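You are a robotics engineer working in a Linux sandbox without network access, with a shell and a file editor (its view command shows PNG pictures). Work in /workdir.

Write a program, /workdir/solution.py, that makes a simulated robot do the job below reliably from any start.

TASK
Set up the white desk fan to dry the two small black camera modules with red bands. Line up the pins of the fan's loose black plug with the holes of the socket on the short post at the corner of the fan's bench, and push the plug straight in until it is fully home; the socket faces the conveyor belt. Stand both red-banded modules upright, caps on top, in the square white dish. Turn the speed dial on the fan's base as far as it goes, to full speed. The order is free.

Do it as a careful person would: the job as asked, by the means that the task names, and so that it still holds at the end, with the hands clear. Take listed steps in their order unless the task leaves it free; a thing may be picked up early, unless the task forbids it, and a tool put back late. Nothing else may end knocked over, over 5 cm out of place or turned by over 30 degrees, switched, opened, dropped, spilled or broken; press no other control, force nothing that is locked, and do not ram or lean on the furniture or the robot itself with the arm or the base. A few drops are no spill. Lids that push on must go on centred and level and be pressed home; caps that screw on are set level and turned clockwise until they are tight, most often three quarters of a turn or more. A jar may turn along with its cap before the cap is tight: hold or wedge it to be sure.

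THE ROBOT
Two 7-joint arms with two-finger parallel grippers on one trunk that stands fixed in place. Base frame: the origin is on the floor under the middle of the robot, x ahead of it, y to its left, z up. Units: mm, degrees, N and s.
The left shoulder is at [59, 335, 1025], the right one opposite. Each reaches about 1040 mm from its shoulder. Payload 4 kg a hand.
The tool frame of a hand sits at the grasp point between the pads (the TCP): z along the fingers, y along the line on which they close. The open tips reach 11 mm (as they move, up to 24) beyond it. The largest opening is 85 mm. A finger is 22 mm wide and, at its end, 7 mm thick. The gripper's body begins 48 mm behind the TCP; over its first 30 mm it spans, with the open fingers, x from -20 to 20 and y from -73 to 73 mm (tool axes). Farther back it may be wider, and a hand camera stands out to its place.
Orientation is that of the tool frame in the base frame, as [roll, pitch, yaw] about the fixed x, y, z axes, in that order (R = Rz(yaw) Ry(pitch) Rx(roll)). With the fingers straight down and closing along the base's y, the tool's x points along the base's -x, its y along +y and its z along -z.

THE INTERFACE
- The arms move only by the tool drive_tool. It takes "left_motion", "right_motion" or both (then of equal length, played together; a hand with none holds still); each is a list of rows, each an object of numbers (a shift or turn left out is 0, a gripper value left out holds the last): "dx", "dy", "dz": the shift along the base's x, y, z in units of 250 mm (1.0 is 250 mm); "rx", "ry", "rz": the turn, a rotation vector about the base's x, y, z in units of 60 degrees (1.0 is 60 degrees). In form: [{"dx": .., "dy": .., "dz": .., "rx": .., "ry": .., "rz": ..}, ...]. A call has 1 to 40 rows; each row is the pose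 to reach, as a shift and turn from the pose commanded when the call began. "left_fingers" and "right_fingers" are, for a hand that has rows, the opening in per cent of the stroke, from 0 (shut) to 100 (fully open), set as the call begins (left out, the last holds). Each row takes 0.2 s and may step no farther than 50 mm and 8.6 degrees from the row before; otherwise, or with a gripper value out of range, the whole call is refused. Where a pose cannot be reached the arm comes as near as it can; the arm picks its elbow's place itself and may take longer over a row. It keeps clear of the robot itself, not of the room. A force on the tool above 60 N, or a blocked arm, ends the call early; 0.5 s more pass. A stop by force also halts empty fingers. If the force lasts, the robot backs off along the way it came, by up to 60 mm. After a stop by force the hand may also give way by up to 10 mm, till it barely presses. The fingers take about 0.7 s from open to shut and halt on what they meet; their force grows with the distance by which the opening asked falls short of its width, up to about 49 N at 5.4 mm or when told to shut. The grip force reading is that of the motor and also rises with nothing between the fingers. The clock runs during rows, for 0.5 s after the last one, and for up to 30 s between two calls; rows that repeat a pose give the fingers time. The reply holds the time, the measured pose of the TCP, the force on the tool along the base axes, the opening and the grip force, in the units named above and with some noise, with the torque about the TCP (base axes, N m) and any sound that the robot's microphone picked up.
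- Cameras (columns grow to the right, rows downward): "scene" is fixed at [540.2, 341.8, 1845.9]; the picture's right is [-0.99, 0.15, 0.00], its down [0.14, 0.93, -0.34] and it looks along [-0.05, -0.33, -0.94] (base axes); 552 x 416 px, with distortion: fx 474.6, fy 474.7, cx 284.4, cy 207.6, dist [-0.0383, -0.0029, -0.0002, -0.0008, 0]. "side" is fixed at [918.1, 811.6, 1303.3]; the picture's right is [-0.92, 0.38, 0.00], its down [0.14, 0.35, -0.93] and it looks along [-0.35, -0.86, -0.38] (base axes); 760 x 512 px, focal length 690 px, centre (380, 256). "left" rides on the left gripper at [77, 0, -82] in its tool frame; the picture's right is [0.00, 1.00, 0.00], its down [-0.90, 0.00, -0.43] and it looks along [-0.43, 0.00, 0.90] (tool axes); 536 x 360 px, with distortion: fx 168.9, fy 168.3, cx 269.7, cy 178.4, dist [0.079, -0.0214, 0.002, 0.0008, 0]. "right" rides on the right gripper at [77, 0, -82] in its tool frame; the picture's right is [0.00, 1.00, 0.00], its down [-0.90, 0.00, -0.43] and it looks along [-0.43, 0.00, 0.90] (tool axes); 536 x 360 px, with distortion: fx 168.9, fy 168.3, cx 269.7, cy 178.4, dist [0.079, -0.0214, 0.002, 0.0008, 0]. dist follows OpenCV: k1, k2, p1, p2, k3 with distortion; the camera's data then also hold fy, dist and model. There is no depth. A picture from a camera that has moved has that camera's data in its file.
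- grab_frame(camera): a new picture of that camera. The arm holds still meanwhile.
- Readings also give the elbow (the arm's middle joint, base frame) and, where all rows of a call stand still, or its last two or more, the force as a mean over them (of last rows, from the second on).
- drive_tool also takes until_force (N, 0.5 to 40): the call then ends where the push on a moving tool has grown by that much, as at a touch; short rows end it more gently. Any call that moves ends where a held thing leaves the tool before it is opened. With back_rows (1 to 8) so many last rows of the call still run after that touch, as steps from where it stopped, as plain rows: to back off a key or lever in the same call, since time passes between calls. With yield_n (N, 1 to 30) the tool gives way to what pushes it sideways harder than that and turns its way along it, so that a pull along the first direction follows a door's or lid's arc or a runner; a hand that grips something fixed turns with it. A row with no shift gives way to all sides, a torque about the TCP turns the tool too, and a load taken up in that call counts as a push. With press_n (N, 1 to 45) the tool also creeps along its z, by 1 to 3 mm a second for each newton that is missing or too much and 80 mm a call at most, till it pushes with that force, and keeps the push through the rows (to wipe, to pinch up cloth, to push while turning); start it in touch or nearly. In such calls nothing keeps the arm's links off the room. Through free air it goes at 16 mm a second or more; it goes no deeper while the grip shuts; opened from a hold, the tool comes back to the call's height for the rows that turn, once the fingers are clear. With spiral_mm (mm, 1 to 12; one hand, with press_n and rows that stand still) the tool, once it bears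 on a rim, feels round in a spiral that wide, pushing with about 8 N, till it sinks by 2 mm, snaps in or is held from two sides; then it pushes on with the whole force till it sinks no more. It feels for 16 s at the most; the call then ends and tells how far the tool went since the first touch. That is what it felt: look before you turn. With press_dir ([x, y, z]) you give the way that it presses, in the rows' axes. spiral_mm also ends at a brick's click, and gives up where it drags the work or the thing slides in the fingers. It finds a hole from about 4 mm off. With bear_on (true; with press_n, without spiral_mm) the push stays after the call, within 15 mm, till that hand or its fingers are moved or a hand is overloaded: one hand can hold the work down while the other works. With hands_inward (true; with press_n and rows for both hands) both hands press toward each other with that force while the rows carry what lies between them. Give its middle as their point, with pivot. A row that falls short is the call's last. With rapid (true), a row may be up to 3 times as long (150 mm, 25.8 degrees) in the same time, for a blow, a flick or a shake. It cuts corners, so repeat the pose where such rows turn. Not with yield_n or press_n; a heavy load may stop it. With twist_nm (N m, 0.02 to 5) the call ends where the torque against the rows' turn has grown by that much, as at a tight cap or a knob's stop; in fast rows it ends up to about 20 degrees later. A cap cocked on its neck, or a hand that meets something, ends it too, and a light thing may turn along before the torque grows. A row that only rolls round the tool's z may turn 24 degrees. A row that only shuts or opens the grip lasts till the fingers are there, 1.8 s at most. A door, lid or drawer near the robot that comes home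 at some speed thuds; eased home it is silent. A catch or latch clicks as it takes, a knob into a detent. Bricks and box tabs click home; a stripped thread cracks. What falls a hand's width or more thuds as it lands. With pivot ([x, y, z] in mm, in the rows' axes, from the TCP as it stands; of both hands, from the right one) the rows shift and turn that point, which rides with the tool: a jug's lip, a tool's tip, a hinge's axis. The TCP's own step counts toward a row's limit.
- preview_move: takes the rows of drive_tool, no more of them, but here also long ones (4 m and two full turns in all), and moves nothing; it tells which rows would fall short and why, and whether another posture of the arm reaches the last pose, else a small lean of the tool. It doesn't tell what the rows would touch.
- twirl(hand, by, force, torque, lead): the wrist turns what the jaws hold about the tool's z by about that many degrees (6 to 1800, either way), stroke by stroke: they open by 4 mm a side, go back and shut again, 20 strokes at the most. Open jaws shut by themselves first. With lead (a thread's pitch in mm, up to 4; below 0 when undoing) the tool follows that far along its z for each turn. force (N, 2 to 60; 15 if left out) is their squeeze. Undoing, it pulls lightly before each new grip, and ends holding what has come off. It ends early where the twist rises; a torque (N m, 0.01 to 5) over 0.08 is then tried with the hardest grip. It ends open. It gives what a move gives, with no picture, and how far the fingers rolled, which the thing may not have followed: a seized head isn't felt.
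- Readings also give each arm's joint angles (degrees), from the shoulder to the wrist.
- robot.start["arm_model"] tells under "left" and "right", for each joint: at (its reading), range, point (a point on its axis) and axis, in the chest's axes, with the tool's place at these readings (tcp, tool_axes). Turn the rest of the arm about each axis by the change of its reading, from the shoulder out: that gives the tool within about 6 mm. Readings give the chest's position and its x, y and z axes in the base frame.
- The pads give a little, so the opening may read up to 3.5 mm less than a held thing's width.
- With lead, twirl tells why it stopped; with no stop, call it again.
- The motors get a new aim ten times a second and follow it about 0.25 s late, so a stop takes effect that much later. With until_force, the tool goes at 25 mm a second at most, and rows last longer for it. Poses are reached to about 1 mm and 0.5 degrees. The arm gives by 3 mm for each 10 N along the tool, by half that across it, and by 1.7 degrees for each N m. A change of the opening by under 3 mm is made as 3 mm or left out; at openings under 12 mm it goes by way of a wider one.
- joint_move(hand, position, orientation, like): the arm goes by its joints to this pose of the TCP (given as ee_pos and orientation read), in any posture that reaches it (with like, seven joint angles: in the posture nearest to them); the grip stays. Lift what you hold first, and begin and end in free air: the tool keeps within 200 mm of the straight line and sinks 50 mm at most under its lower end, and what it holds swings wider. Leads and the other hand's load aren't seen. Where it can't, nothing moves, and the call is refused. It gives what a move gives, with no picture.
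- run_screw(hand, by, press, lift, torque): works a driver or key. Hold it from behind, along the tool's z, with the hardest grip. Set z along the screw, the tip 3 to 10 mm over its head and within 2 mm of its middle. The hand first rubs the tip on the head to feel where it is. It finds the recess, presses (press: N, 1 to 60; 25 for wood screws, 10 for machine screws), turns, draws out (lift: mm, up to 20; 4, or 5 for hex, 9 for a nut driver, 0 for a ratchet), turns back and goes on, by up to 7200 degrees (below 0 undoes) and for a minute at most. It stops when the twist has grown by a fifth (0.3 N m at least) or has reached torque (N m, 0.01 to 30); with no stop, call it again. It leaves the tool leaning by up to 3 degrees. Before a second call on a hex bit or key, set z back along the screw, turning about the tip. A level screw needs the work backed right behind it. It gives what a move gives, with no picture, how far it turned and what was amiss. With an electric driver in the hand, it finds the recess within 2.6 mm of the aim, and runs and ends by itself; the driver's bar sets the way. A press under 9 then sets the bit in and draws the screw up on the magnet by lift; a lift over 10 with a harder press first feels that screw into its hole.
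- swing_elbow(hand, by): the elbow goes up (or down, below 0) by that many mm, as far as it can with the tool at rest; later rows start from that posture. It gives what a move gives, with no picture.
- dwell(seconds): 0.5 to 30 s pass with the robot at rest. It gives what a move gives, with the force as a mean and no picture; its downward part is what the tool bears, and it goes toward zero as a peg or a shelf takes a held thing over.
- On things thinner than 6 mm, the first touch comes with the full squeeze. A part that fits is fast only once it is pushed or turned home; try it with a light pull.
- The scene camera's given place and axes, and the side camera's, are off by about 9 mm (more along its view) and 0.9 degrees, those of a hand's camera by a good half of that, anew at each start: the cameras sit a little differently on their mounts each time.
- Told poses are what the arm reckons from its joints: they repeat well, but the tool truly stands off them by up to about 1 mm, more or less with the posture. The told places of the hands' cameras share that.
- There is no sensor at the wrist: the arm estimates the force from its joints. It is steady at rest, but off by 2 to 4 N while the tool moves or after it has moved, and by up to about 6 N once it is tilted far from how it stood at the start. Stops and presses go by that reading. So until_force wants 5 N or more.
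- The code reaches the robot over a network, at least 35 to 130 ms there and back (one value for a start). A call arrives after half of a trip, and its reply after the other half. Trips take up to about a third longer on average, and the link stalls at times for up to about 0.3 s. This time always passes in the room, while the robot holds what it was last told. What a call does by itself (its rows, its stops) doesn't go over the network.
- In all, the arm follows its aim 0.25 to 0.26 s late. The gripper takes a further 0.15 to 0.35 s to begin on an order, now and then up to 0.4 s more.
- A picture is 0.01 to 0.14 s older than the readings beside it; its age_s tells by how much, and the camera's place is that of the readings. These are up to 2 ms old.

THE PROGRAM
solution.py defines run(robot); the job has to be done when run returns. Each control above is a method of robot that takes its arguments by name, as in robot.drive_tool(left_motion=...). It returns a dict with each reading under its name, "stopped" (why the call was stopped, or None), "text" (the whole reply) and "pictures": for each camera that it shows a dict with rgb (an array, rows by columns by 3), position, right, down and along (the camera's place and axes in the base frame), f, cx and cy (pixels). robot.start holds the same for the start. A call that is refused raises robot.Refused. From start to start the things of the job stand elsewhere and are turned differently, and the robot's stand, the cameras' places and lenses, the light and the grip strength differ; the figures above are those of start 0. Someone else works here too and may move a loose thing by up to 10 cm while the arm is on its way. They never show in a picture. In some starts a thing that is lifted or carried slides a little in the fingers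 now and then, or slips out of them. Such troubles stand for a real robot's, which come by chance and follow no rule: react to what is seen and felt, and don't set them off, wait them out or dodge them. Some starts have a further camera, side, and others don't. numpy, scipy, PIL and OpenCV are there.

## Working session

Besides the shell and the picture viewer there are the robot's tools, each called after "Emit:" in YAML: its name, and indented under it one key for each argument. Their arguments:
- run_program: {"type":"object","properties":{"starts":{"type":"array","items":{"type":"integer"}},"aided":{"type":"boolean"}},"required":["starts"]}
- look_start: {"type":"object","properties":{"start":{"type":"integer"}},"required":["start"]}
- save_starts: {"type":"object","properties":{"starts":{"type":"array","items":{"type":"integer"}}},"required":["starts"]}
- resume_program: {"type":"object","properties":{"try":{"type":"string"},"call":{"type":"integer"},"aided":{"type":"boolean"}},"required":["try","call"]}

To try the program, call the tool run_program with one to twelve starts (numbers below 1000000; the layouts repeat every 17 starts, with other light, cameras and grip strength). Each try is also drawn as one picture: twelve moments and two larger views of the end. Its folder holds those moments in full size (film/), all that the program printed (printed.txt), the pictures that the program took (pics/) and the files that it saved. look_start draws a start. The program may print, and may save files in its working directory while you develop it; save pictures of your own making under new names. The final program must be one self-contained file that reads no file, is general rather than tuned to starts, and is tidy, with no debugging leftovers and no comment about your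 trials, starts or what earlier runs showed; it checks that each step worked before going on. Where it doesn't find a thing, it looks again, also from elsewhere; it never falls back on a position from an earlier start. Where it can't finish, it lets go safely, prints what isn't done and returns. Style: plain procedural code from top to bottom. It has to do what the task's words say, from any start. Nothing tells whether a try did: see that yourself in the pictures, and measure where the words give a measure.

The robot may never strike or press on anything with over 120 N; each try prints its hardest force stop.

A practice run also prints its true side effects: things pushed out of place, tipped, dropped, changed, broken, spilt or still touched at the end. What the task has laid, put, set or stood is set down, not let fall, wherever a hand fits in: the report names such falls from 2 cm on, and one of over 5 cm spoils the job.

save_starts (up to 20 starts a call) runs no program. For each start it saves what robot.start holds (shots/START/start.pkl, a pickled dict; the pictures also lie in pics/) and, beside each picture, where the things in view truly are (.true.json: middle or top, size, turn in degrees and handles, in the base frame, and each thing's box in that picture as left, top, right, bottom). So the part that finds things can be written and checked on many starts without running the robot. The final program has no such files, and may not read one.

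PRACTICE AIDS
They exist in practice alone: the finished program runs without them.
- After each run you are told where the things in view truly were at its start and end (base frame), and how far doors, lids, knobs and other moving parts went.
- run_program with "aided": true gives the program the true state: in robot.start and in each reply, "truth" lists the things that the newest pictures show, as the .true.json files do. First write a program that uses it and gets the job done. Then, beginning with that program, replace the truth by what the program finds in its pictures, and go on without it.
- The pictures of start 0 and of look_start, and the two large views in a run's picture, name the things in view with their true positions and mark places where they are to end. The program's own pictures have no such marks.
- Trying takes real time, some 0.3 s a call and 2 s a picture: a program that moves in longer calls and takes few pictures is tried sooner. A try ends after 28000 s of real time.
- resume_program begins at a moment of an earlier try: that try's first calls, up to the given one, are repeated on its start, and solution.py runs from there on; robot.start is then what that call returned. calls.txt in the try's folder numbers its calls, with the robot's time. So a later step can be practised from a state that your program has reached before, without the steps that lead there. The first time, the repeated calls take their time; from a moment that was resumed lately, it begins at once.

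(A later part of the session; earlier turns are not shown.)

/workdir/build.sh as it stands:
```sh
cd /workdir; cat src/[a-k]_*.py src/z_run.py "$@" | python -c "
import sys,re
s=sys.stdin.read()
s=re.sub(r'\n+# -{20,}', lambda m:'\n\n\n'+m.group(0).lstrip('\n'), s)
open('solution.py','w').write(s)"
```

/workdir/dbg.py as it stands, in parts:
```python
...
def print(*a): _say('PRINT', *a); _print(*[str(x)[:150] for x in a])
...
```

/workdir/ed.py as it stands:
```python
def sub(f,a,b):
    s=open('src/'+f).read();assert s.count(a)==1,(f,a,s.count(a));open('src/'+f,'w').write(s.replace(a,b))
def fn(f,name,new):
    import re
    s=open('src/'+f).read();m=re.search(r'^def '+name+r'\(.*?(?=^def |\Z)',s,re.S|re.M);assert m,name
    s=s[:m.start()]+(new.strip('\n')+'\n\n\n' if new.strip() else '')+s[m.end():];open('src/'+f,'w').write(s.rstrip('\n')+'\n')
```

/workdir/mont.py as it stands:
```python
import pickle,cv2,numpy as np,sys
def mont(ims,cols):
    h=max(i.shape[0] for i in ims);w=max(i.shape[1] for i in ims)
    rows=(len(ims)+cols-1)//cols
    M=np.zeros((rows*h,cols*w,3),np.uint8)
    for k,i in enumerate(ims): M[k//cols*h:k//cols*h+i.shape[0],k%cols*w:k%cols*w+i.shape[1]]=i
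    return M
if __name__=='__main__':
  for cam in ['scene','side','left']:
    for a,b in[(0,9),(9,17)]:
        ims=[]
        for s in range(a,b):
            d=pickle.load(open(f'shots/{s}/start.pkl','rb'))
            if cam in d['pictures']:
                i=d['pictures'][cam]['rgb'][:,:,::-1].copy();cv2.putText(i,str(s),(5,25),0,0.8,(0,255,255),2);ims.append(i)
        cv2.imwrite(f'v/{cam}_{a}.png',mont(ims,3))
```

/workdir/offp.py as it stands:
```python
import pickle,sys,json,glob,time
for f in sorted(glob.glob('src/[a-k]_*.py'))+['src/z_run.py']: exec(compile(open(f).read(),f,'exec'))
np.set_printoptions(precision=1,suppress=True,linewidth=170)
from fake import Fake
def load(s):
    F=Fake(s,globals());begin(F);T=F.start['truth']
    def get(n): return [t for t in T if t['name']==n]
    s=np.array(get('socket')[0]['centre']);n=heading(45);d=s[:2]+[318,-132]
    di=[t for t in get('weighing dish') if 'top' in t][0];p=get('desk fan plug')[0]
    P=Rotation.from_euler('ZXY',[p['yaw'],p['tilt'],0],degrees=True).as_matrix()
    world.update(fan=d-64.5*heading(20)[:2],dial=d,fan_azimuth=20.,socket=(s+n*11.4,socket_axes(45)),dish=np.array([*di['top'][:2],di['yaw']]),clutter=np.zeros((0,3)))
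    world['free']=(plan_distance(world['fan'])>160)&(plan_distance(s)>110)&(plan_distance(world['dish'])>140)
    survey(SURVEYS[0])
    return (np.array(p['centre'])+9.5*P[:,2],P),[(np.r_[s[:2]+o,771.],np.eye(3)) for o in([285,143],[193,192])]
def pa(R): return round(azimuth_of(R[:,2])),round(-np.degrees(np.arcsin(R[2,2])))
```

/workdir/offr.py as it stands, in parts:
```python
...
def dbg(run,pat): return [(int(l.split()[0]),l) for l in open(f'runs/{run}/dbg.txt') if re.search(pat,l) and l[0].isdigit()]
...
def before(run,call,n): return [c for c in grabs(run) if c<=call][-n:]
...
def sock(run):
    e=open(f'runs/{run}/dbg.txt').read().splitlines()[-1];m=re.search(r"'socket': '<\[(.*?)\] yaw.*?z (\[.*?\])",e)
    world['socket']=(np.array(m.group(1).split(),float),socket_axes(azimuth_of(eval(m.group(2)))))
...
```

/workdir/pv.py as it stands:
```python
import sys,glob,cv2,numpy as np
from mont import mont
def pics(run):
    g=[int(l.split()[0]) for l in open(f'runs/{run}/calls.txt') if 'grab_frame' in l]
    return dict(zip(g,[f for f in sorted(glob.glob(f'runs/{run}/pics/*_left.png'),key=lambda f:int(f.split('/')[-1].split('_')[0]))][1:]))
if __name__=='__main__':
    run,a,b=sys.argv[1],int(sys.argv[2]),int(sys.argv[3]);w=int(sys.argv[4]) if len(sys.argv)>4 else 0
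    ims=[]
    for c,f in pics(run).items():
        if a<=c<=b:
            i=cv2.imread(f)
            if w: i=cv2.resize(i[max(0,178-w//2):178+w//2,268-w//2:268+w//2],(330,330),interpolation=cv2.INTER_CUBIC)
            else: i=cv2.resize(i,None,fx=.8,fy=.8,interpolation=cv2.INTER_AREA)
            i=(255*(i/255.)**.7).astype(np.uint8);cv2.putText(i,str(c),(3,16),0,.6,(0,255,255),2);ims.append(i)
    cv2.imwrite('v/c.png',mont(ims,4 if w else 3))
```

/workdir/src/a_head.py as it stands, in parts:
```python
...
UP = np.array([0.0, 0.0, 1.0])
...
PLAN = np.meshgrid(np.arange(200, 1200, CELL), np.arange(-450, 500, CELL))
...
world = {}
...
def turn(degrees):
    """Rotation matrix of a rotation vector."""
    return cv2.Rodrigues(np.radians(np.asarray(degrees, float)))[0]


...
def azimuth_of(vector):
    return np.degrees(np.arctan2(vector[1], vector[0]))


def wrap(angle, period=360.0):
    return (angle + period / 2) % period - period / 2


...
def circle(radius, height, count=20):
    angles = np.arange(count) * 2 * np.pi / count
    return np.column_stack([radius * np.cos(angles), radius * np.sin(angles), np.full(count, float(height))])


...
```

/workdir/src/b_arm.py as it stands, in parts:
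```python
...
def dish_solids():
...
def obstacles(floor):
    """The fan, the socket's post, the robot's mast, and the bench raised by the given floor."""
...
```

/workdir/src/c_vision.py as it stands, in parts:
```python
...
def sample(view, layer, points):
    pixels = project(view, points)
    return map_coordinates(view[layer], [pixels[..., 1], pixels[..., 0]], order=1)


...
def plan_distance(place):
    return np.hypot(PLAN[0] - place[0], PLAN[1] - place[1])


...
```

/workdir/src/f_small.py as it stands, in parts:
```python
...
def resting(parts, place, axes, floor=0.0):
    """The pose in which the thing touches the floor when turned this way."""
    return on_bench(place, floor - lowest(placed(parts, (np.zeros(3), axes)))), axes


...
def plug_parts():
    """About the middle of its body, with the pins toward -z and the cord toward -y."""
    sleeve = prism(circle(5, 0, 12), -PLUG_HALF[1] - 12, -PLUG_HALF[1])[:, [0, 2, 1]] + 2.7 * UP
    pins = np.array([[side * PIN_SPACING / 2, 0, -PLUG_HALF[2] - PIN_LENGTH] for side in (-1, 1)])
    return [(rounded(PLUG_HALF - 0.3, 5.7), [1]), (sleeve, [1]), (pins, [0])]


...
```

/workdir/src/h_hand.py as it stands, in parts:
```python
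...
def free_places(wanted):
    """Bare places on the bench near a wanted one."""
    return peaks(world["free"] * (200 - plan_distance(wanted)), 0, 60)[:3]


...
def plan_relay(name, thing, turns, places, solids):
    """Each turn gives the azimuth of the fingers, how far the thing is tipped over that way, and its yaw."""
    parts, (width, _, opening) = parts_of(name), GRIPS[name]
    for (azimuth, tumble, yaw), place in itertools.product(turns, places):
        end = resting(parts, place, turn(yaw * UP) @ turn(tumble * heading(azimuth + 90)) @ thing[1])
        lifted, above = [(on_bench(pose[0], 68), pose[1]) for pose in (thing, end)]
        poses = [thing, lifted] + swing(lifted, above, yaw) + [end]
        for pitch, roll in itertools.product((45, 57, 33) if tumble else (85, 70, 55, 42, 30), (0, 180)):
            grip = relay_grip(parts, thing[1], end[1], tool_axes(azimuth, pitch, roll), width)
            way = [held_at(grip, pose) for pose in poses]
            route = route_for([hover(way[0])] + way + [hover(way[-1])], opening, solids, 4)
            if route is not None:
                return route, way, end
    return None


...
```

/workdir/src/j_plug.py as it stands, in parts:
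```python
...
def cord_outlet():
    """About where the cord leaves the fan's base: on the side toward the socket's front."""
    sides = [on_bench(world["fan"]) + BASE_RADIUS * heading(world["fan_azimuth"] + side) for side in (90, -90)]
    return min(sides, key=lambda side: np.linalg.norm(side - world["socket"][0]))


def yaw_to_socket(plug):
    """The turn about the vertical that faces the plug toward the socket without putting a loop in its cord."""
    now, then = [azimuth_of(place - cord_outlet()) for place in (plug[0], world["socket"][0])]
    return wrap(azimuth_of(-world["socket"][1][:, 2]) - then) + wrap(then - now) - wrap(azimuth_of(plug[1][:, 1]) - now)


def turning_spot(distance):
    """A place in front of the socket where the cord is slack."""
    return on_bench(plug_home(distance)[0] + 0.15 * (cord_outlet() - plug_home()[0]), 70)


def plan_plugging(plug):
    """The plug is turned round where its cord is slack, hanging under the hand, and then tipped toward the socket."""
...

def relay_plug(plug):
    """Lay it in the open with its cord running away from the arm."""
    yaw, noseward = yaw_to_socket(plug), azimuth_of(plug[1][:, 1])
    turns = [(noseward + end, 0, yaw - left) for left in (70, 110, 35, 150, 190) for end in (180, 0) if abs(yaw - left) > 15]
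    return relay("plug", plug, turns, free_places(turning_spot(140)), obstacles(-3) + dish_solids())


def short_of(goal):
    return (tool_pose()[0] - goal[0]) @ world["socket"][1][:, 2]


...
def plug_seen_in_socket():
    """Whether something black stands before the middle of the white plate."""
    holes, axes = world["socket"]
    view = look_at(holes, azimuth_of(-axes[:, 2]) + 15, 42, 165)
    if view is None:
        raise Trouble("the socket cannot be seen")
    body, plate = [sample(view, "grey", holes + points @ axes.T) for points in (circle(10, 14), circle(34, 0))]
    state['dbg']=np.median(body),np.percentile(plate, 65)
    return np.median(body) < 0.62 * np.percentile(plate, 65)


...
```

```bash
cd /workdir && cat > p7.py <<'EOF'
exec(open('offp.py').read())
for s in (12,7):
  plug,M=load(s)
  for place in [turning_spot(140),turning_spot(190),turning_spot(190)+[50,-20,0]]:
    print(s,place,np.linalg.norm((place-cord_outlet())[:2]).round(),azimuth_of(place-cord_outlet()).round())
    for tilt in (30,0,-25,-45,-70):
        row=[]
        for left in range(0,271,30):
            P=resting(plug_parts(),place,turn((225-left-90)*UP)@turn([tilt,0,0]))
            p=plan_plugging(P);row.append(f"{left}:{pa(p[2][0][1])[1] if p else '--'}")
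        print('  ',tilt,' '.join(row))
EOF
time python p7.py
```

```text
12 [498.3 103.6 830. ] 178.0 115.0
   30 0:82 30:82 60:82 90:82 120:82 150:82 180:82 210:82 240:82 270:82
   0 0:68 30:68 60:68 90:68 120:68 150:68 180:68 210:68 240:68 270:80
   -25 0:-- 30:-- 60:55 90:55 120:43 150:43 180:43 210:-- 240:-- 270:--
   -45 0:-- 30:-- 60:-- 90:-- 120:23 150:23 180:23 210:-- 240:-- 270:--
   -70 0:-- 30:-- 60:-- 90:-- 120:-- 150:-- 180:-- 210:-- 240:-- 270:--
12 [533.7 139.  830. ] 200.0 102.0
   30 0:82 30:82 60:82 90:82 120:82 150:82 180:82 210:82 240:82 270:82
   0 0:68 30:68 60:68 90:68 120:68 150:68 180:68 210:68 240:68 270:68
   -25 0:43 30:43 60:55 90:55 120:43 150:43 180:43 210:-- 240:-- 270:--
   -45 0:-- 30:-- 60:-- 90:-- 120:23 150:23 180:-- 210:-- 240:-- 270:--
   -70 0:-- 30:-- 60:-- 90:-- 120:-- 150:-- 180:-- 210:-- 240:-- 270:--
12 [583.7 119.  830. ] 177.0 87.0
   30 0:82 30:82 60:82 90:82 120:82 150:82 180:82 210:82 240:82 270:82
   0 0:68 30:68 60:68 90:68 120:68 150:68 180:68 210:68 240:68 270:80
   -25 0:43 30:43 60:43 90:43 120:43 150:43 180:43 210:-- 240:-- 270:--
   -45 0:-- 30:-- 60:-- 90:-- 120:23 150:23 180:-- 210:-- 240:-- 270:--
   -70 0:-- 30:-- 60:-- 90:-- 120:-- 150:-- 180:-- 210:-- 240:-- 270:--
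7 [533.3 138.6 830. ] 178.0 115.0
   30 0:82 30:82 60:82 90:82 120:82 150:82 180:82 210:82 240:82 270:82
   0 0:68 30:68 60:68 90:68 120:68 150:68 180:68 210:68 240:68 270:80
   -25 0:-- 30:-- 60:55 90:55 120:43 150:43 180:43 210:-- 240:-- 270:--
   -45 0:-- 30:-- 60:-- 90:-- 120:23 150:23 180:-- 210:-- 240:-- 270:--
   -70 0:-- 30:-- 60:-- 90:-- 120:-- 150:-- 180:-- 210:-- 240:-- 270:--
7 [568.7 174.  830. ] 200.0 102.0
   30 0:82 30:82 60:82 90:82 120:82 150:82 180:82 210:82 240:82 270:82
   0 0:68 30:68 60:68 90:68 120:68 150:68 180:68 210:68 240:68 270:80
   -25 0:43 30:43 60:55 90:43 120:43 150:43 180:43 210:-- 240:-- 270:--
   -45 0:-- 30:-- 60:-- 90:-- 120:23 150:23 180:-- 210:-- 240:-- 270:--
   -70 0:-- 30:-- 60:-- 90:-- 120:-- 150:-- 180:-- 210:-- 240:-- 270:--
7 [618.7 154.  830. ] 177.0 87.0
   30 0:82 30:82 60:82 90:82 120:82 150:82 180:82 210:82 240:82 270:82
   0 0:68 30:68 60:68 90:68 120:68 150:68 180:68 210:68 240:80 270:--
   -25 0:43 30:43 60:43 90:43 120:43 150:43 180:-- 210:-- 240:-- 270:--
   -45 0:-- 30:-- 60:-- 90:23 120:23 150:23 180:-- 210:-- 240:-- 270:--
   -70 0:-- 30:-- 60:-- 90:-- 120:-- 150:-- 180:-- 210:-- 240:-- 270:--
real	0m50.082s
user	0m50.222s
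sys	0m0.056s
```

```bash
cd /workdir && python - <<'EOF'
from ed import *
fn('j_plug.py','relay_plug','''def relay_plug(plug):
    """Lay it in the open with its cord about straight, tipping it back if it lies on its nose or its back."""
    yaw, noseward = yaw_to_socket(plug), nose_azimuth(plug)
    tilt = wrap(np.degrees(np.arctan2(*plug[1][2, 1:])) + 80) - 80
    level = resting(plug_parts(), plug[0], turn((noseward - 90) * UP) @ turn([tilt, 0, 0]))
    yaws = [yaw - left for left in (130, 100, 160, 70, 190, 35)]
    turns = [(noseward + 180, min(tumble, 20 - tilt), change) for tumble in (120, 80, 45) for change in yaws if tilt < -30]
    turns += [(noseward + end, 0, change) for change in yaws for end in (180, 0) if abs(change) > 15]
    return relay("plug", level, turns, free_places(turning_spot(150)), obstacles(-3) + dish_solids())
''')
sub('j_plug.py','def yaw_to_socket(','''def nose_azimuth(plug):
    """Where the end opposite the cord points when the plug lies with its pins down."""
    return azimuth_of(plug[1][:, 0]) + 90


def yaw_to_socket(''')
sub('j_plug.py','wrap(azimuth_of(plug[1][:, 1]) - now)','wrap(nose_azimuth(plug) - now)')
sub('h_hand.py','(45, 57, 33) if tumble else','(45, 57, 33, 22) if tumble else')
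EOF
cat > p6.py <<'EOF'
exec(open('offp.py').read())
def relay(name,thing,turns,places,solids):
    p=plan_relay(name,thing,turns,places,solids)
    print('relay',p and (pa(p[1][0][1]),pa(p[1][-1][1]),round(nose_azimuth(p[2])),round(np.degrees(np.arctan2(*p[2][1][2,1:])))),end=' ');return p and p[2]
def go_on(plug):
    t=time.time()
    for k in range(4):
        p=plan_plugging(plug)
        if p: print('OK',pa(p[2][0][1]),end=' ');break
        plug=relay_plug(plug)
        if plug is None: print('FAIL',end=' ');break
    print(round(time.time()-t,1))
for s in (4,12):
    plug,M=load(s);print(s,end=' ');go_on(plug)
rng=np.random.default_rng(1)
for i in range(24):
    s=rng.integers(17);plug,M=load(s)
    while True:
        p=plug[0]+np.r_[rng.uniform(-90,90,2),0]
        if np.linalg.norm((p-cord_outlet())[:2])<280 and world['free'][np.unravel_index(plan_distance(p).argmin(),PLAN[0].shape)]:break
    tilt=[28,28,-42,-42,-80,180][i%6];nose=azimuth_of(p-cord_outlet())+rng.uniform(-130,130)
    print(s,p[:2].round(),tilt,round(nose),end=' ');go_on(resting(plug_parts(),p,turn((nose-90)*UP)@turn([tilt,0,0])))
EOF
time python p6.py
```

```text
4 relay ((-69, 85), (95, 85), 95, 33) OK (95, 79) 2.5
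12 relay ((-104, 70), (95, 70), 95, 13) OK (-85, 81) 3.7
8 [589.  88.] 28 201 OK (-159, 84) 0.1
8 [474. 138.] 28 202 OK (-158, 84) 0.1
4 [731.  10.] -42 89 OK (-91, 26) 0.2
6 [490. 107.] -42 192 relay ((12, 45), (95, 73), 95, 20) OK (-85, 88) 0.9
2 [557.  62.] -80 101 relay ((-79, 45), (65, 35), 65, 20) OK (-115, 88) 0.9
5 [608.  66.] 180 103 relay ((-77, 33), (95, 67), 95, -100) relay ((-85, 33), (95, 67), 95, -20) OK (-85, 48) 9.3
1 [556. 168.] 28 105 OK (105, 84) 0.2
16 [684.   1.] 28 150 relay ((-30, 55), (-85, 55), 95, 28) OK (95, 84) 1.6
7 [643. 121.] -42 149 OK (-31, 26) 0.6
8 [425. 157.] -42 114 relay ((-66, 57), (95, 61), 95, 20) OK (-85, 88) 0.5
6 [509. 201.] -80 128 relay ((-52, 45), (65, 35), 65, 20) OK (-115, 88) 1.0
1 [474. 129.] 180 184 relay ((4, 57), (65, 43), 65, -100) relay ((-115, 22), (65, 38), 65, 20) OK (-115, 88) 4.5
0 [577. 155.] 28 175 OK (175, 84) 0.1
2 [510. 182.] 28 39 OK (39, 84) 0.2
8 [571. 217.] -42 188 relay ((8, 45), (95, 73), 95, 20) OK (-85, 88) 0.8
1 [468.  87.] -42 -2 relay ((178, 57), (95, 61), 95, 20) OK (-85, 88) 1.1
14 [616. 197.] -80 31 relay ((-149, 85), (-85, 85), 95, -80) relay ((-85, 45), (65, 35), 65, 20) OK (-115, 88) 1.5
10 [617.  94.] 180 153 relay ((-27, 33), (95, 67), 95, -100) relay ((-85, 22), (65, 38), 65, 20) OK (-115, 88) 5.1
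16 [661.  59.] 28 156 OK (156, 84) 0.2
16 [710.  78.] 28 -79 relay ((-79, 85), (95, 85), 95, 28) OK (95, 84) 2.6
8 [583. 211.] -42 188 relay ((8, 45), (95, 73), 95, 20) OK (-85, 88) 0.6
11 [592.  76.] -42 152 OK (-28, 38) 0.5
15 [443.  63.] -80 177 relay ((-3, 57), (65, 43), 65, 0) OK (-115, 68) 2.5
3 [477. 166.] 180 148 relay ((-32, 85), (-85, 85), 95, -180) relay ((-85, 33), (95, 67), 95, -100) relay ((-85, 22), (65, 38), 65, 20) OK (-115, 88) 5.5
real	0m52.471s
user	0m52.361s
sys	0m0.252s
```

```bash
cd /workdir && cat > q5.py <<'EOF'
from offr import *
import glob,os
for run in sorted(os.path.basename(d) for d in glob.glob('runs/01[45]*')):
    try:
        a=[before(run,c,1)[0] for c,l in dbg(run,'calibrate')][1:7];b=[k for c,l in dbg(run,'plug_depth')[-1:] for k in before(run,c,2)]
        V=load(run,a+b);sock(run)
    except Exception as e: continue
    holes,axes=world['socket']
    def f(view):
        body, plate = [sample(view, "grey", holes + points @ axes.T) for points in (circle(10, 14), circle(34, 0))]
        return f"{np.median(body)/np.percentile(plate, 65):.2f}"
    print(run,[f(V[k]) for k in a],[f(V[k]) for k in b])
EOF
python q5.py; bash build.sh dbg.py
```

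```text
014_start1 ['0.91', '0.95', '0.91', '0.91', '0.79', '0.91'] []
014_start12 ['0.92', '0.91', '0.89', '0.90', '0.62', '0.90'] []
014_start13 ['0.91', '0.95', '0.89', '0.90', '0.81', '0.90'] []
014_start16 ['0.91', '0.96', '0.90', '0.90', '0.86', '0.91'] []
014_start2 ['0.90', '0.96', '0.90', '0.90', '0.79', '0.91'] []
014_start3 ['0.90', '0.91', '0.90', '0.90', '0.84', '0.91'] []
014_start4 ['0.90', '0.95', '0.89', '0.89', '0.82', '0.90'] []
014_start7 ['0.90', '0.95', '0.90', '0.90', '0.82', '0.90'] []
015_start10 ['0.90', '0.94', '0.90', '0.90', '0.84', '0.90'] ['0.14', '0.32']
015_start12 ['0.92', '0.92', '0.90', '0.92', '0.67', '0.91'] ['0.91', '0.67']
015_start13 ['0.91', '0.95', '0.89', '0.90', '0.81', '0.90'] ['0.16', '0.37']
015_start3 ['0.91', '0.96', '0.90', '0.90', '0.84', '0.91'] ['0.18', '0.33']
015_start4 ['0.90', '0.94', '0.89', '0.90', '0.83', '0.90'] ['0.14', '0.33']
015_start5 ['0.90', '0.95', '0.90', '0.91', '0.83', '0.92'] ['0.14', '0.33']
015_start6 ['0.90', '0.96', '0.90', '0.90', '0.85', '0.91'] ['0.14', '0.30']
015_start7 ['0.90', '0.95', '0.91', '0.91', '0.82', '0.91'] ['0.15', '0.36']
015_start8 ['0.91', '0.94', '0.88', '0.89', '0.83', '0.90'] ['0.20', '0.37']
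015_start9 ['0.91', '0.95', '0.89', '0.90', '0.80', '0.90'] ['0.14', '0.37']
```

```bash
cd /workdir && sed -i 's/< 0.62 \* np.percentile/< 0.55 * np.percentile/' src/j_plug.py && bash build.sh dbg.py && python -c "import ast;ast.parse(open('solution.py').read())"
```

```text
(no output)
```

Emit:
run_program:
  starts: [3,8,12,11,14,15,38]

```text
start 3: the program ran to its end; ended at 450 s after 211 calls; force stops 0; side effects: none; picture: runs/019_start3/film.png
truly, at the start (base frame, mm): desk fan plug middle [494.0, 99.0, 779.0], turned -100.0 degrees; socket middle [352.0, -1.0, 845.0], turned 135.0 degrees; red-banded reject module middle [636.0, 141.0, 770.0], turned 135.0 degrees; weighing dish top [830.0, 6.0, 763.0], turned 118.0 degrees; red-banded reject module middle [544.0, 191.0, 770.0], turned 135.0 degrees; desk fan speed dial middle [669.0, -133.0, 807.0], turned to 0.0 degrees (shut 0.0, open 120.0); desk fan vanes middle [643.0, -143.0, 1025.0], turned to -0.0 degrees (shut 0.0, open 180.0); desk fan middle [604.0, -157.0, 959.0], turned 110.0 degrees; round cap middle [544.0, 191.0, 777.0], turned 135.0 degrees; desk fan cord middle [482.0, 28.0, 773.0]; round cap middle [636.0, 141.0, 777.0], turned 135.0 degrees
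truly, at the end (base frame, mm): desk fan plug middle [362.0, 8.0, 845.0], turned 135.0 degrees; socket middle [352.0, -1.0, 845.0], turned 135.0 degrees; red-banded reject module middle [818.0, 13.0, 774.0], turned 155.0 degrees; weighing dish top [830.0, 6.0, 763.0], turned 118.0 degrees; red-banded reject module middle [845.0, -13.0, 774.0], turned 135.0 degrees; desk fan speed dial middle [669.0, -132.0, 807.0], turned to 120.0 degrees (shut 0.0, open 120.0); desk fan cord middle [465.0, 3.0, 778.0]; desk fan vanes middle [642.0, -142.0, 1025.0], turned to 348258.8 degrees (shut 0.0, open 180.0)
truly, parts that move: desk fan speed dial turns from 0 (shut) to 120 (open) degrees: 0 at the start, 0 to 120 on the way, 120 at the end; desk fan vanes turns from 0 (shut) to 180 (open) degrees: -0 at the start, -0 to 348259 on the way, 348259 at the end; belt speed dial turns from 0 (shut) to 180 (open) degrees: 0 at the start, 0 to 0 on the way, 0 at the end; belt main switch turns from 0 (shut) to 90 (open) degrees: 0 at the start, 0 to 0 on the way, 0 at the end; belt stop button slides from 0 (shut) to 4 (open) mm: -0 at the start, -0 to -0 on the way, -0 at the end; tester hood turns from 0 (shut) to 105 (open) degrees: -0 at the start, -0 to -0 on the way, -0 at the end; emergency stop knob slides from 0 (shut) to 7 (open) mm: 0 at the start, 0 to 0 on the way, 0 at the end
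All done.

start 8: the program ran to its end; ended at 417 s after 205 calls; force stops 0; side effects: none; picture: runs/019_start8/film.png
truly, at the start (base frame, mm): desk fan plug middle [507.0, 152.0, 781.0], turned 69.0 degrees; socket middle [352.0, -1.0, 845.0], turned 135.0 degrees; red-banded reject module middle [636.0, 141.0, 770.0], turned 135.0 degrees; weighing dish top [826.0, 55.0, 763.0], turned 63.0 degrees; red-banded reject module middle [544.0, 191.0, 770.0], turned 135.0 degrees; desk fan speed dial middle [669.0, -133.0, 807.0], turned to 0.0 degrees (shut 0.0, open 120.0); desk fan vanes middle [643.0, -143.0, 1025.0], turned to -0.0 degrees (shut 0.0, open 180.0); desk fan middle [604.0, -157.0, 959.0], turned 110.0 degrees; round cap middle [544.0, 191.0, 777.0], turned 135.0 degrees; desk fan cord middle [551.0, 45.0, 769.0]; round cap middle [636.0, 141.0, 777.0], turned 135.0 degrees
truly, at the end (base frame, mm): desk fan plug middle [362.0, 8.0, 845.0], turned 135.0 degrees; socket middle [352.0, -1.0, 845.0], turned 135.0 degrees; red-banded reject module middle [810.0, 69.0, 774.0], turned 155.0 degrees; weighing dish top [826.0, 55.0, 763.0], turned 63.0 degrees; red-banded reject module middle [845.0, 49.0, 774.0], turned 70.0 degrees; desk fan speed dial middle [669.0, -133.0, 807.0], turned to 120.0 degrees (shut 0.0, open 120.0); desk fan vanes middle [642.0, -143.0, 1025.0], turned to 315529.1 degrees (shut 0.0, open 180.0); desk fan cord middle [453.0, -9.0, 770.0]
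truly, parts that move: desk fan speed dial turns from 0 (shut) to 120 (open) degrees: 0 at the start, 0 to 120 on the way, 120 at the end; desk fan vanes turns from 0 (shut) to 180 (open) degrees: -0 at the start, -0 to 315529 on the way, 315529 at the end; belt speed dial turns from 0 (shut) to 180 (open) degrees: 0 at the start, 0 to 0 on the way, 0 at the end; belt main switch turns from 0 (shut) to 90 (open) degrees: 0 at the start, 0 to 0 on the way, 0 at the end; emergency stop knob slides from 0 (shut) to 7 (open) mm: 0 at the start, 0 to 0 on the way, 0 at the end
All done.

start 12: the program ran to its end; ended at 554 s after 265 calls; force stops 0; side effects: none; picture: runs/019_start12/film.png
truly, at the start (base frame, mm): desk fan plug middle [429.0, -18.0, 781.0], turned 166.0 degrees; socket middle [352.0, -1.0, 845.0], turned 135.0 degrees; red-banded reject module middle [636.0, 141.0, 770.0], turned 135.0 degrees; weighing dish top [878.0, -26.0, 763.0], turned 143.0 degrees; red-banded reject module middle [544.0, 191.0, 770.0], turned 135.0 degrees; desk fan speed dial middle [669.0, -133.0, 807.0], turned to 0.0 degrees (shut 0.0, open 120.0); desk fan vanes middle [643.0, -143.0, 1025.0], turned to -0.0 degrees (shut 0.0, open 180.0); desk fan middle [604.0, -157.0, 959.0], turned 110.0 degrees; round cap middle [544.0, 191.0, 777.0], turned 135.0 degrees; desk fan cord middle [498.0, 22.0, 771.0]; round cap middle [636.0, 141.0, 777.0], turned 135.0 degrees
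truly, at the end (base frame, mm): desk fan plug middle [362.0, 8.0, 845.0], turned 135.0 degrees; socket middle [352.0, -1.0, 845.0], turned 135.0 degrees; red-banded reject module middle [901.0, -42.0, 774.0], turned 149.0 degrees; weighing dish top [878.0, -26.0, 763.0], turned 143.0 degrees; red-banded reject module middle [865.0, -16.0, 774.0], turned 135.0 degrees; desk fan speed dial middle [669.0, -133.0, 807.0], turned to 120.0 degrees (shut 0.0, open 120.0); desk fan vanes middle [642.0, -143.0, 1025.0], turned to 281563.3 degrees (shut 0.0, open 180.0); desk fan cord middle [461.0, 2.0, 771.0]
truly, parts that move: desk fan speed dial turns from 0 (shut) to 120 (open) degrees: 0 at the start, 0 to 120 on the way, 120 at the end; desk fan vanes turns from 0 (shut) to 180 (open) degrees: -0 at the start, -0 to 281563 on the way, 281563 at the end; belt speed dial turns from 0 (shut) to 180 (open) degrees: 0 at the start, 0 to 0 on the way, 0 at the end; belt main switch turns from 0 (shut) to 90 (open) degrees: 0 at the start, 0 to 0 on the way, 0 at the end; emergency stop knob slides from 0 (shut) to 7 (open) mm: 0 at the start, 0 to 0 on the way, 0 at the end
plug_in: the plug slipped out of the fingers
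All done.

start 11: the program ran to its end; ended at 501 s after 231 calls; force stops 0; side effects: none; picture: runs/019_start11/film.png
truly, at the start (base frame, mm): desk fan plug middle [563.0, 122.0, 781.0], turned 2.0 degrees; socket middle [352.0, -1.0, 845.0], turned 135.0 degrees; red-banded reject module middle [636.0, 141.0, 770.0], turned 135.0 degrees; weighing dish top [784.0, 114.0, 763.0], turned -14.0 degrees; red-banded reject module middle [544.0, 191.0, 770.0], turned 135.0 degrees; desk fan speed dial middle [669.0, -133.0, 807.0], turned to 0.0 degrees (shut 0.0, open 120.0); desk fan vanes middle [643.0, -143.0, 1025.0], turned to -0.0 degrees (shut 0.0, open 180.0); desk fan middle [604.0, -157.0, 959.0], turned 110.0 degrees; round cap middle [544.0, 191.0, 777.0], turned 135.0 degrees; desk fan cord middle [537.0, 23.0, 787.0]; round cap middle [636.0, 141.0, 777.0], turned 135.0 degrees
truly, at the end (base frame, mm): desk fan plug middle [362.0, 8.0, 845.0], turned 135.0 degrees; socket middle [352.0, -1.0, 845.0], turned 135.0 degrees; red-banded reject module middle [763.0, 114.0, 774.0], turned 155.0 degrees; weighing dish top [784.0, 114.0, 763.0], turned -14.0 degrees; red-banded reject module middle [803.0, 109.0, 774.0], turned 135.0 degrees; desk fan speed dial middle [669.0, -133.0, 807.0], turned to 120.0 degrees (shut 0.0, open 120.0); desk fan cord middle [455.0, -13.0, 782.0]; desk fan vanes middle [642.0, -143.0, 1025.0], turned to 354479.8 degrees (shut 0.0, open 180.0)
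truly, parts that move: desk fan speed dial turns from 0 (shut) to 120 (open) degrees: 0 at the start, 0 to 120 on the way, 120 at the end; desk fan vanes turns from 0 (shut) to 180 (open) degrees: -0 at the start, -0 to 354480 on the way, 354480 at the end; belt speed dial turns from 0 (shut) to 180 (open) degrees: 0 at the start, 0 to 0 on the way, 0 at the end; emergency stop knob slides from 0 (shut) to 7 (open) mm: 0 at the start, 0 to 0 on the way, 0 at the end; belt main switch turns from 0 (shut) to 90 (open) degrees: 0 at the start, 0 to 0 on the way, 0 at the end
All done.

start 14: the program ran to its end; ended at 470 s after 229 calls; force stops 0; side effects: none; picture: runs/019_start14/film.png
truly, at the start (base frame, mm): desk fan plug middle [576.0, 137.0, 781.0], turned 42.0 degrees; socket middle [387.0, 34.0, 845.0], turned 135.0 degrees; red-banded reject module middle [672.0, 177.0, 770.0], turned 135.0 degrees; weighing dish top [856.0, 78.0, 763.0], turned -37.0 degrees; red-banded reject module middle [580.0, 226.0, 770.0], turned 135.0 degrees; desk fan speed dial middle [705.0, -98.0, 807.0], turned to 0.0 degrees (shut 0.0, open 120.0); desk fan vanes middle [678.0, -108.0, 1025.0], turned to -0.0 degrees (shut 0.0, open 180.0); desk fan middle [639.0, -122.0, 959.0], turned 110.0 degrees; desk fan cord middle [581.0, 59.0, 791.0]; round cap middle [580.0, 226.0, 777.0], turned 135.0 degrees; round cap middle [672.0, 177.0, 777.0], turned 135.0 degrees
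truly, at the end (base frame, mm): desk fan plug middle [397.0, 44.0, 845.0], turned 136.0 degrees; socket middle [387.0, 34.0, 845.0], turned 135.0 degrees; red-banded reject module middle [842.0, 91.0, 774.0], turned 136.0 degrees; weighing dish top [856.0, 78.0, 763.0], turned -37.0 degrees; red-banded reject module middle [875.0, 70.0, 774.0], turned 135.0 degrees; desk fan speed dial middle [704.0, -97.0, 807.0], turned to 120.0 degrees (shut 0.0, open 120.0); desk fan cord middle [491.0, 25.0, 786.0]
truly, parts that move: desk fan speed dial turns from 0 (shut) to 120 (open) degrees: 0 at the start, 0 to 120 on the way, 120 at the end; desk fan vanes turns from 0 (shut) to 180 (open) degrees: -0 at the start, -0 to 297406 on the way, 297406 at the end; belt speed dial turns from 0 (shut) to 180 (open) degrees: 0 at the start, 0 to 0 on the way, 0 at the end; belt main switch turns from 0 (shut) to 90 (open) degrees: 0 at the start, 0 to 0 on the way, 0 at the end; tester hood turns from 0 (shut) to 105 (open) degrees: -0 at the start, -0 to -0 on the way, -0 at the end; emergency stop knob slides from 0 (shut) to 7 (open) mm: 0 at the start, 0 to 0 on the way, 0 at the end; belt stop button slides from 0 (shut) to 4 (open) mm: -0 at the start, -0 to -0 on the way, -0 at the end; belt start button slides from 0 (shut) to 4 (open) mm: -0 at the start, -0 to -0 on the way, -0 at the end
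plug_in: the arm found no way to the plug
All done.

start 15: the program ran to its end; ended at 459 s after 221 calls; force stops 0; side effects: none; picture: runs/019_start15/film.png
truly, at the start (base frame, mm): desk fan plug middle [465.0, 22.0, 781.0], turned -76.0 degrees; socket middle [423.0, -72.0, 845.0], turned 135.0 degrees; weighing dish top [829.0, 52.0, 763.0], turned -36.0 degrees; red-banded reject module middle [615.0, 120.0, 770.0], turned 135.0 degrees; desk fan speed dial middle [740.0, -204.0, 807.0], turned to 0.0 degrees (shut 0.0, open 120.0); round cap middle [615.0, 120.0, 777.0], turned 135.0 degrees; desk fan cord middle [525.0, -63.0, 780.0]; desk fan vanes middle [713.0, -214.0, 1025.0], turned to -0.0 degrees (shut 0.0, open 180.0); round cap middle [707.0, 71.0, 777.0], turned 135.0 degrees
truly, at the end (base frame, mm): desk fan plug middle [433.0, -62.0, 845.0], turned 135.0 degrees; socket middle [423.0, -72.0, 845.0], turned 135.0 degrees; weighing dish top [829.0, 52.0, 763.0], turned -36.0 degrees; red-banded reject module middle [845.0, 41.0, 774.0], turned 156.0 degrees; desk fan speed dial middle [739.0, -203.0, 807.0], turned to 120.0 degrees (shut 0.0, open 120.0); desk fan cord middle [521.0, -79.0, 784.0]; desk fan vanes middle [712.0, -213.0, 1025.0], turned to 364042.9 degrees (shut 0.0, open 180.0)
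truly, parts that move: desk fan speed dial turns from 0 (shut) to 120 (open) degrees: 0 at the start, 0 to 120 on the way, 120 at the end; desk fan vanes turns from 0 (shut) to 180 (open) degrees: -0 at the start, -0 to 364043 on the way, 364043 at the end; emergency stop knob slides from 0 (shut) to 7 (open) mm: 0 at the start, 0 to 0 on the way, 0 at the end; belt speed dial turns from 0 (shut) to 180 (open) degrees: 0 at the start, 0 to 0 on the way, 0 at the end; belt main switch turns from 0 (shut) to 90 (open) degrees: 0 at the start, 0 to 0 on the way, 0 at the end
All done.

start 38: the program ran to its end; ended at 1572 s after 721 calls; force stops 0; side effects: none; picture: runs/019_start38/film.png
truly, at the start (base frame, mm): desk fan plug middle [724.0, 90.0, 778.0], turned -159.0 degrees; socket middle [352.0, -1.0, 845.0], turned 135.0 degrees; red-banded reject module middle [636.0, 141.0, 770.0], turned 135.0 degrees; weighing dish top [882.0, -59.0, 763.0], turned -152.0 degrees; red-banded reject module middle [544.0, 191.0, 770.0], turned 135.0 degrees; desk fan speed dial middle [669.0, -133.0, 807.0], turned to 0.0 degrees (shut 0.0, open 120.0); desk fan vanes middle [643.0, -143.0, 1025.0], turned to -0.0 degrees (shut 0.0, open 180.0); desk fan middle [604.0, -157.0, 959.0], turned 110.0 degrees
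truly, at the end (base frame, mm): desk fan plug middle [388.0, 13.0, 779.0], turned 132.0 degrees; socket middle [352.0, -1.0, 845.0], turned 135.0 degrees; red-banded reject module middle [881.0, -46.0, 774.0], turned 140.0 degrees; weighing dish top [882.0, -59.0, 763.0], turned -152.0 degrees; red-banded reject module middle [911.0, -72.0, 774.0], turned 146.0 degrees; desk fan speed dial middle [669.0, -133.0, 807.0], turned to 120.0 degrees (shut 0.0, open 120.0)
truly, parts that move: desk fan speed dial turns from 0 (shut) to 120 (open) degrees: 0 at the start, 0 to 120 on the way, 120 at the end; desk fan vanes turns from 0 (shut) to 180 (open) degrees: -0 at the start, -0 to -0 on the way, -0 at the end; belt speed dial turns from 0 (shut) to 180 (open) degrees: 0 at the start, 0 to 0 on the way, 0 at the end; belt main switch turns from 0 (shut) to 90 (open) degrees: 0 at the start, 0 to 0 on the way, 0 at the end; belt stop button slides from 0 (shut) to 4 (open) mm: -0 at the start, -0 to -0 on the way, -0 at the end; emergency stop knob slides from 0 (shut) to 7 (open) mm: 0 at the start, 0 to 0 on the way, 0 at the end; belt start button slides from 0 (shut) to 4 (open) mm: -0 at the start, -0 to -0 on the way, -0 at the end
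stand_modules: the module slipped out of the fingers
plug_in: the plug slipped out of the fingers
plug_in: the plug is not in the socket
plug_in: the plug was not found
plug_in: the plug was not found
plug_in: the plug was not found
plug_in: the plug was not found
plug_in: the plug was not found
plug_in: the plug was not found
plug_in: the plug was not found
Not done: the plug fully home in the socket
```

```bash
cd /workdir && grep -v -E "calibrate|fit_knob|fit_fan|fit_dish" runs/019_start38/dbg.txt | sed -n '6,90p' | cut -c1-210; grep -h push_in runs/019*/dbg.txt
```

```text
39 t=68 fit_module <[545.8 192.7 771.2] yaw -4 z [0.0, 0.0, 1.0]> (([ 54.28,  81.72, 159.96]), (0.12982245), (0.57992935))
39 t=68 fit_module None (([821.14, 788.94, 795.36]), (0.99893135), (3.9143963))
47 t=87 fit_module <[636.8 142.3 771.2] yaw -1 z [0.0, 0.0, 1.0]> (([286.8 , 370.88, 530.12]), (0.107844144), (0.37276992))
55 t=110 fit_module <[544.4 191.  771.2] yaw 1 z [0.0, 0.0, 1.0]> (([ 70.3 , 256.32, 337.09]), (0.089177676), (0.35890868))
55 t=110 plan_move_to_dish True 
58 t=120 still_there True [0.05]
60 t=126 pick_up False 
65 t=134 drive_tool STOP stopped in row 8 (left hand): the force on the tool changed by as much as was asked;   [875.3 -42.5 803.7] [-1.5 -0.9  0.3] 24.8
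65 t=136 lower_to 0.997065262228034 
73 t=152 module_places [[878. -45.], [ 947. -264.], [1052. -138.], [ 959. -291.], [1073. -144.]] 
73 t=152 fit_module <[881.5 -46.5 774.2] yaw 9 z [0.0, 0.0, 1.0]> (([ 38.39,  95.65, 298.03]), (0.02807995), (0.3549633))
73 t=152 fit_module <[881.5 -46.5 774.2] yaw 14 z [0.0, 0.0, 1.0]> (([ 42.  ,  99.22, 301.18]), (0.029245783), (0.35065863))
73 t=152 plan_move_to_dish True 
76 t=159 still_there True [0.07]
78 t=165 pick_up False 
79 t=165 drive_tool STOP stopped in row 4 (left hand): the held thing left the tool; the commanded pose is now  [539.2 199.3 849.1] [-0.3  0.3 -1.6] 21.6
79 t=167 PRINT stand_modules: the module slipped out of the fingers
94 t=195 module_places [[878. -45.], [1052. -138.], [ 950. -264.], [ 959. -291.], [1073. -144.]] 
94 t=195 fit_module <[881.6 -46.4 774.2] yaw -7 z [0.0, 0.0, 1.0]> (([ 32.66,  86.96, 297.39]), (0.026173329), (0.29450983))
94 t=195 fit_module <[881.6 -46.4 774.2] yaw 5 z [0.0, 0.0, 1.0]> (([ 36.55,  91.73, 300.53]), (0.026031675), (0.28185472))
94 t=195 module_places [[623. 339.], [884. -51.], [545. 192.], [1049. -123.], [641. -60.]] 
94 t=195 fit_module None (([1025.5 ,  989.23,  784.39]), (0.72525555), (1.702096))
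94 t=195 fit_module <[544.7 193.4 771.2] yaw 8 z [0.0, 0.0, 1.0]> (([ 51.08,  77.13, 154.88]), (0.13422906), (0.5339431))
94 t=195 fit_module None (([863.01, 825.26, 829.92]), (0.9944347), (4.1269894))
94 t=195 fit_module None (([1451.06, 1448.07, 1441.07]), (1.3309968), (0.76086444))
102 t=218 fit_module <[543.9 192.3 771.2] yaw 10 z [0.0, 0.0, 1.0]> (([ 76.21, 272.01, 347.31]), (0.08564898), (0.33789527))
102 t=218 plan_move_to_dish True 
110 t=243 still_there True [0.08]
112 t=249 pick_up False 
117 t=259 drive_tool STOP stopped in row 8 (left hand): the force on the tool changed by as much as was asked;   [904.  -64.9 798.3] [-0.3 -0.4  2.5] 24.4
117 t=261 lower_to 2.309745585323185 
125 t=277 module_places [[911. -72.], [878. -45.], [1052. -138.], [ 950. -264.], [ 959. -291.]] 
125 t=277 fit_module <[912.4 -72.1 774.2] yaw -10 z [0.0, 0.0, 1.0]> (([737.97, 792.33, 973.05]), (0.08291553), (0.3267421))
125 t=277 fit_module <[881.8 -46.7 774.2] yaw -5 z [0.0, 0.0, 1.0]> (([ 43.61, 108.59, 300.12]), (0.047233973), (0.3068262))
125 t=277 fit_module <[912.4 -72.1 774.2] yaw 0 z [0.0, 0.0, 1.0]> (([232.71, 297.13, 470.44]), (0.03883499), (0.31911933))
125 t=277 fit_module <[881.9 -46.7 774.2] yaw 10 z [0.0, 0.0, 1.0]> (([ 50.51, 115.68, 306.49]), (0.046999764), (0.3022615))
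125 t=277 stand_modules None 
135 t=295 plug_places [[722.  96.]] 
140 t=305 fit_plug <[722.2  95.5 786.2] yaw -159 z [-0.16, 0.51, 0.85]> (([0.03]), [(-0.47411067780080884)], (0.0071614124))
149 t=324 fit_plug <[722.4  95.5 785.9] yaw -159 z [-0.15, 0.51, 0.85]> (([0.05]), [(-0.8499913097596163)], (0.0036957338))
149 t=324 yaw_to_socket 294.74478551765657 
149 t=324 plan_plugging False 
149 t=324 yaw_to_socket 294.74478551765657 
149 t=324 plan_relay True 
153 t=336 still_there True [0.04]
155 t=342 pick_up False 
156 t=344 PRINT plug_in: the plug slipped out of the fingers
168 t=364 plug_places [[719. 108.]] 
173 t=374 fit_plug <[717.2 109.3 786.2] yaw -149 z [-0.23, 0.46, 0.86]> (([0.03]), [(-0.9133044133815247)], (0.0))
179 t=386 fit_plug <[717.3 109.5 786.1] yaw -149 z [-0.27, 0.46, 0.84]> (([0.05]), [(-0.32459443765390006)], (0.0))
179 t=386 yaw_to_socket 283.5756564860919 
179 t=386 plan_plugging False 
179 t=386 yaw_to_socket 283.5756564860919 
179 t=386 plan_relay True 
184 t=403 still_there True [0.06]
186 t=409 pick_up False 
192 t=419 drive_tool STOP stopped in row 8 (left hand): the force on the tool changed by as much as was asked;   [506.1 108.6 801.2] [-0.7 -0.6 -1.1] 36.0
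192 t=421 lower_to 0.8138131150820982 
195 t=427 relay [506.  111.  786.3] 
204 t=447 fit_plug <[501.2 125.9 789.5] yaw -30 z [-0.04, -0.08, 1.0]> (([0.04]), [(-1.6004478622448914)], (0.02381871))
211 t=462 fit_plug <[501.3 125.7 789.8] yaw -31 z [-0.06, 0.0, 1.0]> (([0.06]), [(-1.754586420459873)], (0.014744003))
211 t=462 yaw_to_socket 166.0489157636965 
211 t=462 plan_plugging True 
216 t=474 still_there True [0.05]
218 t=480 pick_up False 
226 t=494 drive_tool STOP stopped in row 10 (left hand): the force on the tool changed by as much as was asked;  [396.8  42.1 850.2] [ 3.4  1.3 -1. ] 36.0
227 t=497 drive_tool   ['the left tool went since the first touch: [-3.7, -3.2, -6.1]'] [393.   38.5 844.3] [4.7 8.4 0.8] 36.0
253 t=547 push_in True (([ 0.32, -7.75, -4.53]), False)
260 t=566 plug_seen_in_socket False ((0.70583427), (0.7814731))
260 t=566 PRINT plug_in: the plug is not in the socket
263 t=568 plug_seen_in_socket False ((0.7052275), (0.78776467))
286 t=603 plug_places [[398.  27.]] 
294 t=619 fit_plug None (([0.14]), [(-0.8919732177662354)], (0.067458466))
304 t=644 plug_places [[395.  27.]] 
311 t=661 fit_plug None (([0.14]), [(-0.6481111290414674)], (0.056210678))
321 t=684 plug_places [[398.  27.]] 
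327 t=698 fit_plug None (([0.14]), [(-0.35091588519640027)], (0.07503299))
327 t=698 PRINT plug_in: the plug was not found
338 t=719 plug_places [[398.  27.]] 
346 t=735 fit_plug None (([0.14]), [(-0.12578609525485263)], (0.06490086))
356 t=761 plug_places [[395.  27.]] 
363 t=778 fit_plug None (([0.15]), [(-0.7287929737952936)], (0.058374655))
373 t=801 plug_places [[398.  30.]] 
380 t=815 fit_plug None (([0.13]), [(-0.37517035387520536)], (0.059182893))
380 t=815 PRINT plug_in: the plug was not found
159 t=351 push_in True (([ 0.04, -0.37,  0.44]), True)
200 t=428 push_in True (([ 0.04, -0.32, -1.  ]), True)
163 t=343 push_in True (([0.29, 0.2 , 0.29]), True)
138 t=298 push_in True (([-0.09,  1.29, -0.51]), True)
139 t=304 push_in True (([-0.33, -0.22,  1.5 ]), True)
253 t=547 push_in True (([ 0.32, -7.75, -4.53]), False)
139 t=289 push_in True (([ 0.28, -1.07, -0.3 ]), True)
```

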